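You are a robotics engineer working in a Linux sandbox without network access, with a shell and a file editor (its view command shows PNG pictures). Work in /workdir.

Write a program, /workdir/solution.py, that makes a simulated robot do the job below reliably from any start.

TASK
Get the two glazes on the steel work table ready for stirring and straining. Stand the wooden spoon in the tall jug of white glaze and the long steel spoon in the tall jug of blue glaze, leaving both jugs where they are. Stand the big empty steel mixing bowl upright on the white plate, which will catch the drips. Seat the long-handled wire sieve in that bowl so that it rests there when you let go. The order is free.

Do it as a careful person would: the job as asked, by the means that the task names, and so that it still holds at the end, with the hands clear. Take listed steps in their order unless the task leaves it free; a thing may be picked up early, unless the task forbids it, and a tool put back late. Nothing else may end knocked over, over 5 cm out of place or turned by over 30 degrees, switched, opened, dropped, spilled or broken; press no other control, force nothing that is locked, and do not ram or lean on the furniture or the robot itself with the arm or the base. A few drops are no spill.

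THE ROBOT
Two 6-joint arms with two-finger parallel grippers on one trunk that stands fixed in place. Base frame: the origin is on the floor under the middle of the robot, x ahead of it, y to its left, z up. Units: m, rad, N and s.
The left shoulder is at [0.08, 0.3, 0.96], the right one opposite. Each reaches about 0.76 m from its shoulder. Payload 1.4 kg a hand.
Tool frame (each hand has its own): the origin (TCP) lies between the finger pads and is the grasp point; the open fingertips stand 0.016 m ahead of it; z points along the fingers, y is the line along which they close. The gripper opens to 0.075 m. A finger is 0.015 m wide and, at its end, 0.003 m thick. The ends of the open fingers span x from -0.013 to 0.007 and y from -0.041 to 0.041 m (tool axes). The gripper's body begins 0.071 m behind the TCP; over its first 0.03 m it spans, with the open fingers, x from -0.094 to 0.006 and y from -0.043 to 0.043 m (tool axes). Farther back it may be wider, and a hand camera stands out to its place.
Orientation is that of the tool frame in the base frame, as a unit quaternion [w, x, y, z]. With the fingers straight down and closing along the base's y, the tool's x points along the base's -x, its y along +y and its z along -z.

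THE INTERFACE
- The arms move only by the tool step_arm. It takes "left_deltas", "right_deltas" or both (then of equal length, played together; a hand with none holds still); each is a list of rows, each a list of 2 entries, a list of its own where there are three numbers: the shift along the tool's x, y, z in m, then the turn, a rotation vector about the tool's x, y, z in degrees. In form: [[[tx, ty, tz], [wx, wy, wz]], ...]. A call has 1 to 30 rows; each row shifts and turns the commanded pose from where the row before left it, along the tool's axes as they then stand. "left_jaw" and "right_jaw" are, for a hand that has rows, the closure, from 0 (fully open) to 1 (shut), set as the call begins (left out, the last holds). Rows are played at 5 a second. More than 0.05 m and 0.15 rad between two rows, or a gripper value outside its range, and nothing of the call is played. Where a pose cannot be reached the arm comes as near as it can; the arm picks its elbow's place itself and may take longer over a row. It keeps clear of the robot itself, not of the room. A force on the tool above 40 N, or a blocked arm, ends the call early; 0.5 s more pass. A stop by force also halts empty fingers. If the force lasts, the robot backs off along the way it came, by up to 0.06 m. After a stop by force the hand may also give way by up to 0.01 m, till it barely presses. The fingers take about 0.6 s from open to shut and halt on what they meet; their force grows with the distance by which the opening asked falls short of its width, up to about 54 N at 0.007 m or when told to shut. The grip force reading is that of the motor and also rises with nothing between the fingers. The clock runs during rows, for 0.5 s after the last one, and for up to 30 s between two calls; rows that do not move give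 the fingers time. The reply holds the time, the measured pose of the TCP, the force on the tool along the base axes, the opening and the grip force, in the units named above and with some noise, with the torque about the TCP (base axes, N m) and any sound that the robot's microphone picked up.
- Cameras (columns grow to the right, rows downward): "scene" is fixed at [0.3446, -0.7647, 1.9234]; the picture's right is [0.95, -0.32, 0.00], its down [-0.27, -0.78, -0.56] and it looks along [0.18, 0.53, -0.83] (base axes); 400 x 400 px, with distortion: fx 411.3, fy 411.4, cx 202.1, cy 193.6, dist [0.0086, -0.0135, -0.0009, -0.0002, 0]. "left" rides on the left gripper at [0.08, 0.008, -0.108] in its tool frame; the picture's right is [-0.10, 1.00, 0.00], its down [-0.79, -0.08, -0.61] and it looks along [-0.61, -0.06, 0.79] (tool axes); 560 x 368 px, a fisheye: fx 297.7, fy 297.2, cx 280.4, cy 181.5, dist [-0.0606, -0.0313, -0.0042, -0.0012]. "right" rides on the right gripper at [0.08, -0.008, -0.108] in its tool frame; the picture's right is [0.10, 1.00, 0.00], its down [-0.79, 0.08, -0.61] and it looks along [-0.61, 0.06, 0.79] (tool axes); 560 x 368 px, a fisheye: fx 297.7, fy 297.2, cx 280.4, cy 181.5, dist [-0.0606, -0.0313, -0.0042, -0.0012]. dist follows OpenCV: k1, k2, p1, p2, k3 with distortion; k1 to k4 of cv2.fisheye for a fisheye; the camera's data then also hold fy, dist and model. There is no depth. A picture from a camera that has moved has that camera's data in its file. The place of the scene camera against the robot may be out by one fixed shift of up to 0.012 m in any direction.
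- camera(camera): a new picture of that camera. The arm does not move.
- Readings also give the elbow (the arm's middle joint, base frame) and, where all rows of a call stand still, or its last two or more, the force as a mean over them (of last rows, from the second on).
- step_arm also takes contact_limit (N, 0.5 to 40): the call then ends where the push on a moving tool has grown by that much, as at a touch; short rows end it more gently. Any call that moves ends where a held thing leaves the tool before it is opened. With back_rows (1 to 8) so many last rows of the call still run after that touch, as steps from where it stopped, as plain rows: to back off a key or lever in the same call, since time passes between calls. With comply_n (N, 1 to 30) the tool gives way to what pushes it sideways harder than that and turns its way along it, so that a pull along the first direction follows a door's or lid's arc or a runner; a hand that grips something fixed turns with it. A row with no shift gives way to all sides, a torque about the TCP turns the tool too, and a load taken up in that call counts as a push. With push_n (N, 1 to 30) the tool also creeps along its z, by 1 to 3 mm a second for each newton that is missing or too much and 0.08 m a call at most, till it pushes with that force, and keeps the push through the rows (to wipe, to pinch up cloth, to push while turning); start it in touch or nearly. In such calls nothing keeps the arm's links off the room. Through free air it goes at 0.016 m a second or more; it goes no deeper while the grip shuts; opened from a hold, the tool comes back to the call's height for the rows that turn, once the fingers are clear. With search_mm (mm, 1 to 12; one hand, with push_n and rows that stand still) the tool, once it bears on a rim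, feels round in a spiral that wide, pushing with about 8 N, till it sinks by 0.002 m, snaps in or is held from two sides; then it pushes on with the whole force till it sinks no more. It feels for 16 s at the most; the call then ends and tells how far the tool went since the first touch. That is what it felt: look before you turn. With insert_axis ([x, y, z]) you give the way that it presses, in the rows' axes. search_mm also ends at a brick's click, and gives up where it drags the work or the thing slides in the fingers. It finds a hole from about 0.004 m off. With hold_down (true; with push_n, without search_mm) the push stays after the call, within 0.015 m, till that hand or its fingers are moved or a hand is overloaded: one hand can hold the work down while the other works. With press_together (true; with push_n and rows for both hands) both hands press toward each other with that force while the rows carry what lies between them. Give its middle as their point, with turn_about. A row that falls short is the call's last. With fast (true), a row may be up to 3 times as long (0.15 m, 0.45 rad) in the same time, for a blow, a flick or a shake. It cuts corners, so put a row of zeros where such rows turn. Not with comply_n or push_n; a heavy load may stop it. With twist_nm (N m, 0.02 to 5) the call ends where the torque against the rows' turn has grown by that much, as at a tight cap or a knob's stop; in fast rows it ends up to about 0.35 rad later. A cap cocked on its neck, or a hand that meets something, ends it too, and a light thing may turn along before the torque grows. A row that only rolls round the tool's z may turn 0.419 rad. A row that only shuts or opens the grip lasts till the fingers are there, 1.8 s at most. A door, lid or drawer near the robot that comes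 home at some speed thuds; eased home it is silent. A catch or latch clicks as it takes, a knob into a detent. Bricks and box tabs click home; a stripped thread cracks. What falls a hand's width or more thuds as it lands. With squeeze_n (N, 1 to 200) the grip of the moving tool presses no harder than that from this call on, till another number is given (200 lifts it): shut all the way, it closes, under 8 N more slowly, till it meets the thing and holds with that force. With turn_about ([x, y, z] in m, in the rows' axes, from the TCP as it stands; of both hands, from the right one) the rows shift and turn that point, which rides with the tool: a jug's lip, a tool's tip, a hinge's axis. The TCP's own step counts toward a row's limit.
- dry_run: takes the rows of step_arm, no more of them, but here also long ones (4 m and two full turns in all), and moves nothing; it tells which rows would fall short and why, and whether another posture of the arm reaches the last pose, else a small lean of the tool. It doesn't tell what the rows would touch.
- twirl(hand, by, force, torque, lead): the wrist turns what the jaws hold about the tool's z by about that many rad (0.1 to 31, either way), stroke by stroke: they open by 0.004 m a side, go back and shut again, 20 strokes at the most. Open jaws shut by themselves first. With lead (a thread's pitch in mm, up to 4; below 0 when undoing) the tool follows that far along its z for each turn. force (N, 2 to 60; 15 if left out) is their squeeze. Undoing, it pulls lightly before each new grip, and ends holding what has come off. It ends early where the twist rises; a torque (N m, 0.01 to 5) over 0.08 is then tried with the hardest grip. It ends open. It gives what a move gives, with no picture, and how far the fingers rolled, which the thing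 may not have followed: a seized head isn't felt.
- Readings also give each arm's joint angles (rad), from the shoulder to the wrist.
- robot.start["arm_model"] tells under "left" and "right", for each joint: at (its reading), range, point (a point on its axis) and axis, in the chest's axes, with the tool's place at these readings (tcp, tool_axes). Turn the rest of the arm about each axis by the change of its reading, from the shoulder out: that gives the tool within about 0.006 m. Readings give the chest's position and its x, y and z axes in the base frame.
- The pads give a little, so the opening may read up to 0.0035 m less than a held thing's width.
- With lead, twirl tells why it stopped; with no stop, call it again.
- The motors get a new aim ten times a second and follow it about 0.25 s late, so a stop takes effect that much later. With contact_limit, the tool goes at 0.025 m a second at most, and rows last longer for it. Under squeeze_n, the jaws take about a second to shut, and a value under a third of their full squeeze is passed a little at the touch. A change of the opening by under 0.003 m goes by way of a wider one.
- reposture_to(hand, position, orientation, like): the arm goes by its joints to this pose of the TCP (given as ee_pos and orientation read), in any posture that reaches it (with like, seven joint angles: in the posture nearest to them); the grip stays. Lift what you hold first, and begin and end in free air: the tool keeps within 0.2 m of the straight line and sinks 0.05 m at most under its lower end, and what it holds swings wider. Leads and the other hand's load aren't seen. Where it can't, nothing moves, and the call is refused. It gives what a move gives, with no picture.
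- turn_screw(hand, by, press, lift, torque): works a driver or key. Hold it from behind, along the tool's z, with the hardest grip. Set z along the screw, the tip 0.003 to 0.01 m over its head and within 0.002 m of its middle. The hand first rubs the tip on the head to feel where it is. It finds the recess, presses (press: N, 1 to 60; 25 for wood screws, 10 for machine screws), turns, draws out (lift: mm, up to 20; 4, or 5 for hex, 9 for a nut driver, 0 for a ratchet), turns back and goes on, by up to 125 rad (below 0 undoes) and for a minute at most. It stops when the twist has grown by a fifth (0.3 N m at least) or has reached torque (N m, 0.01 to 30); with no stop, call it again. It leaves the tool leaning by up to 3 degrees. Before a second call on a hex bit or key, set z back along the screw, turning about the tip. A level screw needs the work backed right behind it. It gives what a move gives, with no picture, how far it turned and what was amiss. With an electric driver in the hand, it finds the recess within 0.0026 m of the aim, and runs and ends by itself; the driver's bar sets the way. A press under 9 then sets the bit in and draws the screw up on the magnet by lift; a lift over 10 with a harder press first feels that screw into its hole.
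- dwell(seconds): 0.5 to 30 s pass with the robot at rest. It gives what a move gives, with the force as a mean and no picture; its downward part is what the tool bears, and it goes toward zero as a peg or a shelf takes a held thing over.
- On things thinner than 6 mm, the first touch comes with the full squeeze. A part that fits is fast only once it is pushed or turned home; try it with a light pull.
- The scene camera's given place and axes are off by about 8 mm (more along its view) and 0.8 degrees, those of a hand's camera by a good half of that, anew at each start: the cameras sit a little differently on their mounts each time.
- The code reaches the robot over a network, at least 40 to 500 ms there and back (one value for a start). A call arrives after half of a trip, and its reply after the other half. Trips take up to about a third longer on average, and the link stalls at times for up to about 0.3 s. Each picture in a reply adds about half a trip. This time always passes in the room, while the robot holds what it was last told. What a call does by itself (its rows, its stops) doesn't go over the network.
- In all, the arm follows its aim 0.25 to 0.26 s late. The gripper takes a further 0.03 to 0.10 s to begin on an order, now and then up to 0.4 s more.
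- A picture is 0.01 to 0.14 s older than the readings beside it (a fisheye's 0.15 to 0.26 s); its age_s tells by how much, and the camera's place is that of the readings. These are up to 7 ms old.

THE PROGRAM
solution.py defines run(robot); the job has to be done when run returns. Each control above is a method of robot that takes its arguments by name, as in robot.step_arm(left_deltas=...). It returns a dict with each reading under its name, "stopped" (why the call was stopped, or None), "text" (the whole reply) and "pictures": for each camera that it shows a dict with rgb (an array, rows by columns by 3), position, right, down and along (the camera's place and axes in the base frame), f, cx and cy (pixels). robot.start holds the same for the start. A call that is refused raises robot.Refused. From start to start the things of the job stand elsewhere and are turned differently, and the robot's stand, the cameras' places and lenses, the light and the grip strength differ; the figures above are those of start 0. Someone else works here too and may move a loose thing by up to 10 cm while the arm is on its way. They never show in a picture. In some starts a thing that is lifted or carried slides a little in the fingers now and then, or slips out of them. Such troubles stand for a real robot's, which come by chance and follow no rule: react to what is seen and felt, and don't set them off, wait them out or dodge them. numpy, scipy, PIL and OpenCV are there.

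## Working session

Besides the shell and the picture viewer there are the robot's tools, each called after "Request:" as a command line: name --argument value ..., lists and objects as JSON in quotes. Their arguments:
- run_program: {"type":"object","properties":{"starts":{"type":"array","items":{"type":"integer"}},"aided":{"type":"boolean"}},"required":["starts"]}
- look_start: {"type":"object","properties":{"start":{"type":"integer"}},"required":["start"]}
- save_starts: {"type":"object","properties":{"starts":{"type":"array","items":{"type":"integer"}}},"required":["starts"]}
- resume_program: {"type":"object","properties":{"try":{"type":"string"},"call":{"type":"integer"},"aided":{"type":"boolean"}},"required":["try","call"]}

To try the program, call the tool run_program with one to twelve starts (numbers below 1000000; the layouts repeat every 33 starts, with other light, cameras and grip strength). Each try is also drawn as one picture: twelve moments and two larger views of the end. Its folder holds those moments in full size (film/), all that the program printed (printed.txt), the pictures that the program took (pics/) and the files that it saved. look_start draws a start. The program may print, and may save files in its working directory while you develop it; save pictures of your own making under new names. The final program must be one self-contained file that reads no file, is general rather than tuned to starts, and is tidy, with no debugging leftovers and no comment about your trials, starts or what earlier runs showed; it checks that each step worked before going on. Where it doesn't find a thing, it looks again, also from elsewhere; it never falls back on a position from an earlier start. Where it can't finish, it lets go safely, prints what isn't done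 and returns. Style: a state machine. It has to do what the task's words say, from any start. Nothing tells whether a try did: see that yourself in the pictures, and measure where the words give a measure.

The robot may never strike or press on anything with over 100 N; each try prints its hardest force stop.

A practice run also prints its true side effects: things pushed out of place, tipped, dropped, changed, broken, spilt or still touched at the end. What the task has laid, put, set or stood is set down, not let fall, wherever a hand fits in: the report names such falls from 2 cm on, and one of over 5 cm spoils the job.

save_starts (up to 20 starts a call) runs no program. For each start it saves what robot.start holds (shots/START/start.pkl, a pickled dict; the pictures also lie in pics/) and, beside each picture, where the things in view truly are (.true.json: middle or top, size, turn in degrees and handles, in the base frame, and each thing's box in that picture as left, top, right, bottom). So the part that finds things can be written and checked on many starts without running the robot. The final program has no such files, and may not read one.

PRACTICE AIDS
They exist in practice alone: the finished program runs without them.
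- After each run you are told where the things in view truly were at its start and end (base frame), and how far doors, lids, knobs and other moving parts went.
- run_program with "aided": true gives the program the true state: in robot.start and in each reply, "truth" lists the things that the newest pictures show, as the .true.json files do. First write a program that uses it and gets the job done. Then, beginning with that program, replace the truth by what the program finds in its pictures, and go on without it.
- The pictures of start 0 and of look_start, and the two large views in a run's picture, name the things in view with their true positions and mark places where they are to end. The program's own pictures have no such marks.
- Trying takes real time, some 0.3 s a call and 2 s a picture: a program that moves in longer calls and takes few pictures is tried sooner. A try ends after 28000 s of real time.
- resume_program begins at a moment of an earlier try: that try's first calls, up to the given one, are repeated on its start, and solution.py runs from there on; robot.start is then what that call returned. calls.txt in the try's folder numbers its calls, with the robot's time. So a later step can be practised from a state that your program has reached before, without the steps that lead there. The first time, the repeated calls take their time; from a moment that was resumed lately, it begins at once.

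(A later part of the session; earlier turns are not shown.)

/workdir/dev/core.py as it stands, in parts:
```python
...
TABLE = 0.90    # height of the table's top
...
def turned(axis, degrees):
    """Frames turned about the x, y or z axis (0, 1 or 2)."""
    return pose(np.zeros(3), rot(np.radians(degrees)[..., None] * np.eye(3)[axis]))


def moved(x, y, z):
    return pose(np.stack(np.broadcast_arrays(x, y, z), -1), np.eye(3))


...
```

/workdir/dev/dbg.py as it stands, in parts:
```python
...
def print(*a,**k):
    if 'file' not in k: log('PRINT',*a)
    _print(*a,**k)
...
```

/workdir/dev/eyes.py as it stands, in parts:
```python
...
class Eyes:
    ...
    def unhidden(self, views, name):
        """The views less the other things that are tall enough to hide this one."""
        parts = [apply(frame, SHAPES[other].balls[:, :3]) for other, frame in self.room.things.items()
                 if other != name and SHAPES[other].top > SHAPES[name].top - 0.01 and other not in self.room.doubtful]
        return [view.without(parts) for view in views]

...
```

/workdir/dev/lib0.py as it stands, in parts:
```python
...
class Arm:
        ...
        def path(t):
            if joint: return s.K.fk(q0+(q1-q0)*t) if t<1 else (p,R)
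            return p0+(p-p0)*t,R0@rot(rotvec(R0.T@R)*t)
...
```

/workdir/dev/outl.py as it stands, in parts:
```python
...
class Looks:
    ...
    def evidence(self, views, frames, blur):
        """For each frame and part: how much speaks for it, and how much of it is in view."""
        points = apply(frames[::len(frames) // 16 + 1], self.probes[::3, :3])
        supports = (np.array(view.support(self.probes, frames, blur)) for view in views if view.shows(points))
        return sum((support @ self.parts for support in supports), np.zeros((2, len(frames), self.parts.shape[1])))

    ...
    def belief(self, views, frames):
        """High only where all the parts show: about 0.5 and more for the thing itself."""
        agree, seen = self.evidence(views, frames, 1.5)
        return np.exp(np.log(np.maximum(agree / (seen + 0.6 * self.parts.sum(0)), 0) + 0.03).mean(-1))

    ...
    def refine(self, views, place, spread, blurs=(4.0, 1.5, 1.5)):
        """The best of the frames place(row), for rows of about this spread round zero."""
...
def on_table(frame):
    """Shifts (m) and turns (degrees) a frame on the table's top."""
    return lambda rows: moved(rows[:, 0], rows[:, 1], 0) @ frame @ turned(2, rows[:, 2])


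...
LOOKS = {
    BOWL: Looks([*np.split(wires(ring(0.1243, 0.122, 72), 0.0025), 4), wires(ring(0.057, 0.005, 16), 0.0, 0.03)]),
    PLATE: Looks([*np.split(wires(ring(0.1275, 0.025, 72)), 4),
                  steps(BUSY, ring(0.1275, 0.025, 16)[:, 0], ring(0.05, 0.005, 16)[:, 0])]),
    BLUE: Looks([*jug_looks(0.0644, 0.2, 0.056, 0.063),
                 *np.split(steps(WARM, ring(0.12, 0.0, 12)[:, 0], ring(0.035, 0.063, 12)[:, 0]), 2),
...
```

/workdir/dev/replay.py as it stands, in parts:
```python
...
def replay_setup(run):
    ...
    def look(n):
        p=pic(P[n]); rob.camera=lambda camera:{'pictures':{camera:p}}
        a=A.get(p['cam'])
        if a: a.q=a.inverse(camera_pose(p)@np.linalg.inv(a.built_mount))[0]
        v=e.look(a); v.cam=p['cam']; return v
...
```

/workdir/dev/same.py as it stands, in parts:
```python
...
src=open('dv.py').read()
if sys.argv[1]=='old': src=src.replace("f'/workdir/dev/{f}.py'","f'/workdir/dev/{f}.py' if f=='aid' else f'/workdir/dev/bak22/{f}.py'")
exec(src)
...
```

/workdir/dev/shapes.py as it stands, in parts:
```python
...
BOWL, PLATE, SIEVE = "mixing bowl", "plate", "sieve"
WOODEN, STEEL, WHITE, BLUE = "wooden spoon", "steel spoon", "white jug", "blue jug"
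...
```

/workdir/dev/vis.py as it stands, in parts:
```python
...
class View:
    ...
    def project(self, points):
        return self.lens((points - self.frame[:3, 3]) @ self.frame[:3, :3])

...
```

View /tmp/end_both.png

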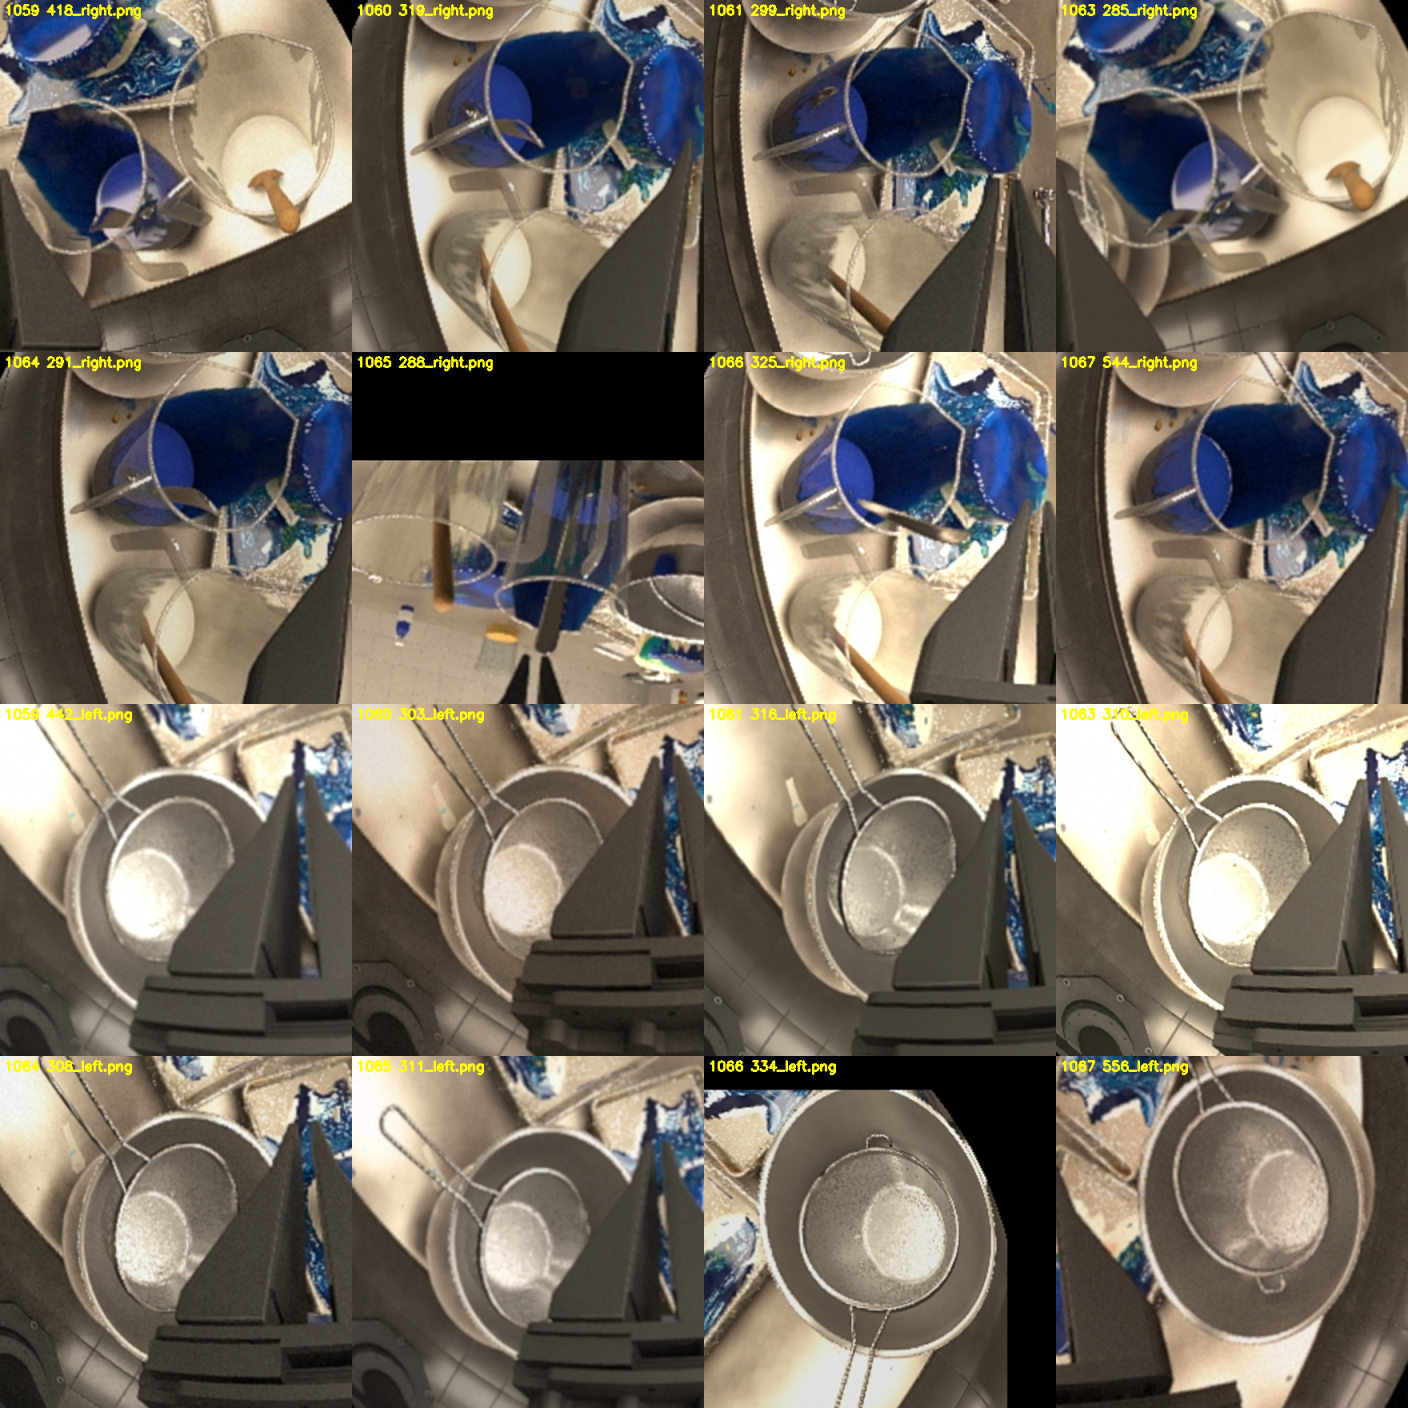

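```bash
cd /workdir/dev && export OMP_NUM_THREADS=1 && cat > /tmp/r67.py <<'E'
import sys,os; sys.path.insert(0,'/workdir/dev'); os.chdir('/workdir/dev')
from replay import *
run='051_start1067'; A,e,room,look,P=replay_setup(run)
C={int(l.split()[0]):float(l.split()[1]) for l in open(f'/workdir/runs/{run}/calls.txt')}
ns=[n for n in sorted(P) if 454<C[n]<489]; V=[look(n) for n in ns]
print({n:(F[:2,3]*1000).round() for n,F in room.things.items()})
room.things.pop(BOWL); room.things.pop(WOODEN)
L=LOOKS[STEEL]; views=e.unhidden(V,STEEL)
for yaw in (164,164-180):
    F=L.refine(views,on_table(moved(0.674,-0.263,TABLE)@turned(2,yaw)),(0.008,0.008,3)); ev=L.evidence(views,F[None],1.5)
    print(yaw,F[:2,3],L.belief(views,F[None]),ev[0]/(ev[1]+.6*L.parts.sum(0)),ev[1]/L.parts.sum(0))
T=[]
for n,v in zip(ns,V):
    px=v.project(np.array([[0.674,-0.263,0.91]]))[0]
    if 40<px[0]<v.rgb.shape[1]-40 and 30<px[1]<v.rgb.shape[0]-30:
        h=90; im=cv2.copyMakeBorder(v.rgb,h,h,h,h,cv2.BORDER_CONSTANT)[int(px[1]):int(px[1])+2*h,int(px[0]):int(px[0])+2*h]
        im=cv2.resize(im,(400,400),interpolation=cv2.INTER_CUBIC); cv2.putText(im,f'{C[n]} {v.cam}',(5,18),0,0.55,(255,255,0),2); T.append(im)
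T=T[-8:]
while len(T)%4: T.append(T[0]*0)
cv2.imwrite('/tmp/f.png',np.vstack([np.hstack(T[i:i+4]) for i in range(0,len(T),4)])[...,::-1])
E
time python3 /tmp/r67.py; sed -n '/^class Room/,$p' shapes.py
```

```text
{'mixing bowl': array([ 637., -440.]), 'blue jug': array([504., -69.]), 'plate': array([506., 166.]), 'sieve': array([517., 550.]), 'white jug': array([ 479., -224.]), 'wooden spoon': array([ 449., -424.]), 'steel spoon': array([ 510., -442.])}
164 [ 0.67 -0.26] [0.41] [[0.61 0.14 0.35 1.11 0.15 0.51]] [[5.11 0.77 0.5  5.18 5.03 6.62]]
-16 [ 0.67 -0.26] [0.28] [[0.61 0.19 0.44 0.2  1.1  0.  ]] [[2.62 5.96 5.82 2.14 2.43 0.  ]]
class Room:
    """What is known to stand on the table, and how far points keep clear of it.

    Behind the jugs the table counts as cluttered up to the height CLUTTER, save where a known thing has stood.
    """

    CLUTTER = 0.15

    def __init__(self):
        self.things, self.doubtful, self.bottles, self.cleared = {}, set(), [], []

    def place(self, name, frame):
        self.things[name] = frame
        self.doubtful.discard(name)
        known = any(other == name and np.linalg.norm(at - frame[:2, 3]) < 0.03 for other, at in self.cleared)
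        if frame[2, 2] > 0.99 and not known:
            self.cleared.append((name, frame[:2, 3]))

    def resting(self, name, frame):
        """The frame, raised if this is the bowl and it stands on the plate."""
        on_plate = name == BOWL and PLATE in self.things and np.linalg.norm((frame - self.things[PLATE])[:2, 3]) < 0.1
        return shifted(frame, 0.005 * on_plate * UP)

    def settled(self, name):
        """Whether this thing was last seen where the task wants it."""
        if name in self.doubtful or name not in self.things or TARGET[name] not in self.things:
            return False
        frame, target = self.things[name], self.things[TARGET[name]]
        point, within = {BOWL: (0.0, 0.025), SIEVE: (0.06 * UP, 0.05)}.get(name, ((0.05, 0, 0), 0.065))
        off = apply(frame, np.zeros((1, 3)) + point)[0] - target[:3, 3]
        upright = frame[2, 0] < -0.7 if name in LENGTH else frame[2, 2] > (0.99 if name == BOWL else 0.8)
        return upright and np.linalg.norm(off[:2]) < within

    def front(self):
        """How near to the robot the table surely reaches."""
        return min((self.things[jug][0, 3] for jug in (WHITE, BLUE) if jug in self.things), default=0.0) - 0.04

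    def clearance(self, points, radii, skip=(), hollow=()):
        """Points are (..., n, 3). Things farther than 0.06 m don't count."""
        flat, radii = points.reshape(-1, 3), np.broadcast_to(radii, points.shape[:-1]).ravel()
        out = np.full(len(flat), 0.06)
        solids = [(SHAPES[n], frame, n in hollow) for n, frame in self.things.items() if n not in skip]
        for shape, frame, empty in solids + [(BOTTLE, frame, False) for frame in self.bottles]:
            balls, near = apply(frame, shape.balls[:, :3]), np.arange(len(flat))
            for axis in (2, 1, 0):
                low, high = balls[:, axis].min(), balls[:, axis].max()
                near = near[abs(flat[near, axis] - (low + high) / 2) < (high - low) / 2 + 0.07 + radii[near]]
            local = (flat[near] - frame[:3, 3]) @ frame[:3, :3]
            out[near] = np.minimum(out[near], shape.distance(local, empty) - radii[near])
        low = flat[:, 2] - radii - TABLE
        near = np.flatnonzero(low < self.CLUTTER + 0.06)
        back = max([self.things[jug][0, 3] + 0.12 for jug in (WHITE, BLUE) if jug in self.things], default=0.0)
        spots = [SHAPES[name].radius + 0.025 - np.linalg.norm(flat[near, :2] - at, axis=1) for name, at in self.cleared]
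        free = np.max([back - flat[near, 0], *spots], axis=0)
        out[near] = np.minimum(out[near], signed_corner(free - radii[near] + 0.02, low[near] - self.CLUTTER))
        return out.reshape(points.shape[:-1])
real	0m49.343s
user	0m45.459s
sys	0m3.162s
```

View /tmp/f.png

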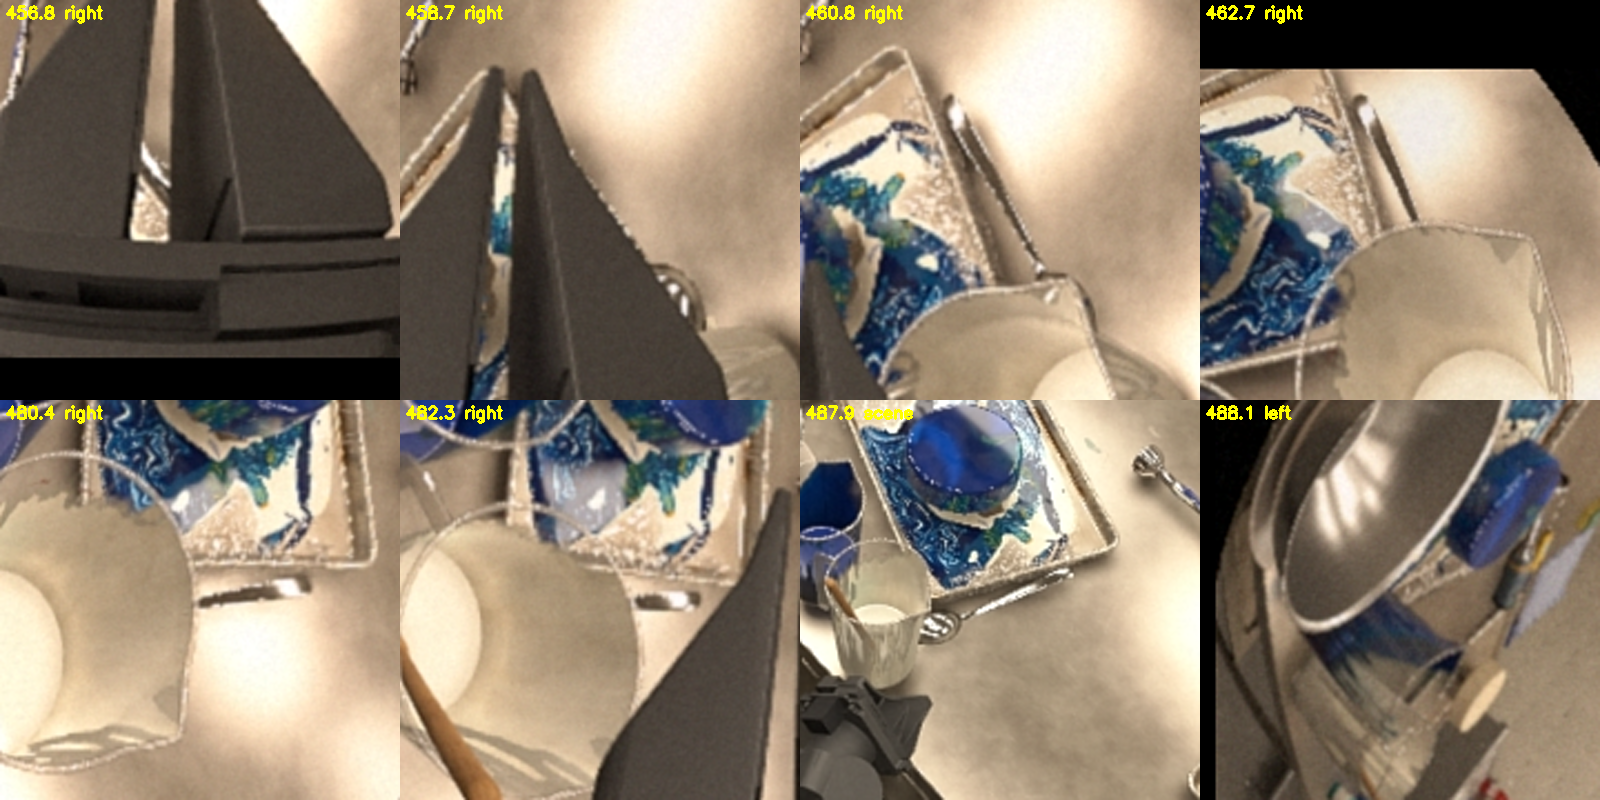

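```bash
cd /workdir && cmp solution.py runs/051_start1067/solution.py && cmp solution.py runs/049_start1047/solution.py && echo "solution.py is the tested file" && python3 - <<'E'
import cv2,glob,numpy as np,os
r='051_start1059'
C=[l.split() for l in open(f'runs/{r}/calls.txt')]
cams=[c for c in C if c[-1]=='camera']
files=[f for f in sorted(glob.glob(f'runs/{r}/pics/*.png'),key=lambda f:int(os.path.basename(f).split('_')[0])) if not os.path.basename(f).startswith('000')]
k=[os.path.basename(f).split('_')[1][0] for f in files]; print(' '.join(f'{float(c[1]):.0f}{x}' for c,x in zip(cams,k)))
T=[]
for i in range(len(k)-4):
    if k[i] in 'rl' and k[i+1]=='s' and k[i+2]==k[i] and k[i+3]=='s':
        a=cv2.resize(cv2.imread(files[i+2])[:,60:500],(330,276)); cv2.putText(a,f'{cams[i+2][1]} s',(3,16),0,0.55,(0,255,255),2); T.append(a)
while len(T)%4: T.append(T[0]*0)
cv2.imwrite('/tmp/f.png',np.vstack([np.hstack(T[i:i+4]) for i in range(0,len(T),4)]))
E
```

```text
solution.py is the tested file
15r 18r 20r 22r 24r 29r 32r 37r 39r 41r 43r 45r 58l 60l 63l 65l 69l 73l 77l 79l 81l 84l 117s 128r 128s 131r 131s 142r 144r 148r 150r 155r 157r 163s 163r 163l 173r 173s 176r 176s 195s 195l 223l 225l 230l 232l 236l 238l 242s 242r 242l 253r 253s 256r 256s 257s 257l 275s 275l 295r 297r 301r 304r 308r 310r 316s 316r 316l 326r 327s 329r 329s 348r 351r 355r 357r 361r 364r 369s 369r 370l 383r 383s 387r 387s 387s 387l 411r 413r 417r 419r 424r 426r 432s 432r 432l 447r 447s 450r 450s 475r 477r 481r 483r 488r 490r 495s 496r 496l 508r 508s 510r 510s 511s 511l 534r 536r 540r 542r 547r 549r 555s 555r 555l 567r 567s 571r 571s 572s 572l 590s 590l 592s 592l 615r 617r 622r 624r 628r 630r 636s 636r 636l 646l 646s 650l 650s 665s 666r 666l 673s 674r 674l 691l 693l 698l 700l 704l 706l 710s 710r 710l 718r 721r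 725r 727r 732r 734r 740s 740r 740l 750l 752l 757l 759l 763l 766l 769s 769r 769l
```

View /tmp/f.png

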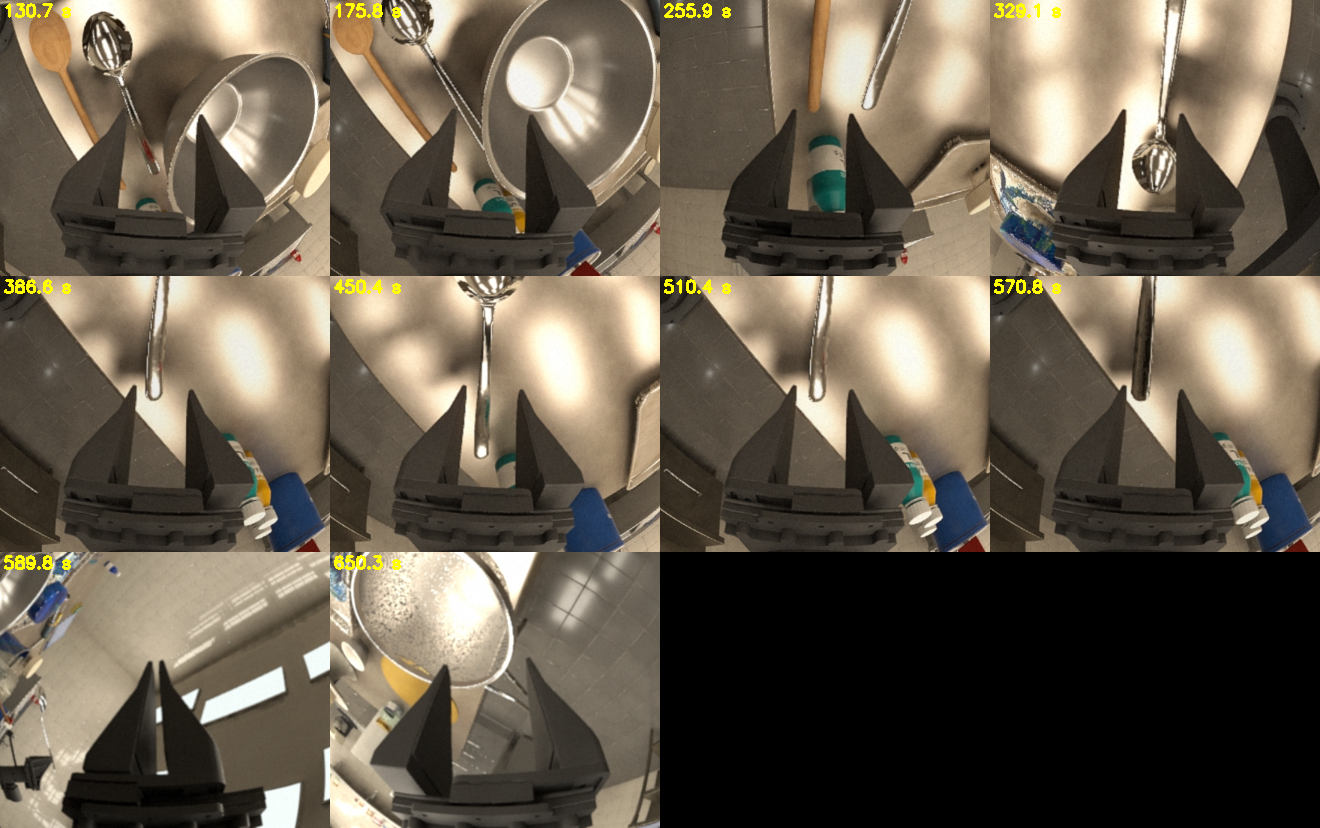

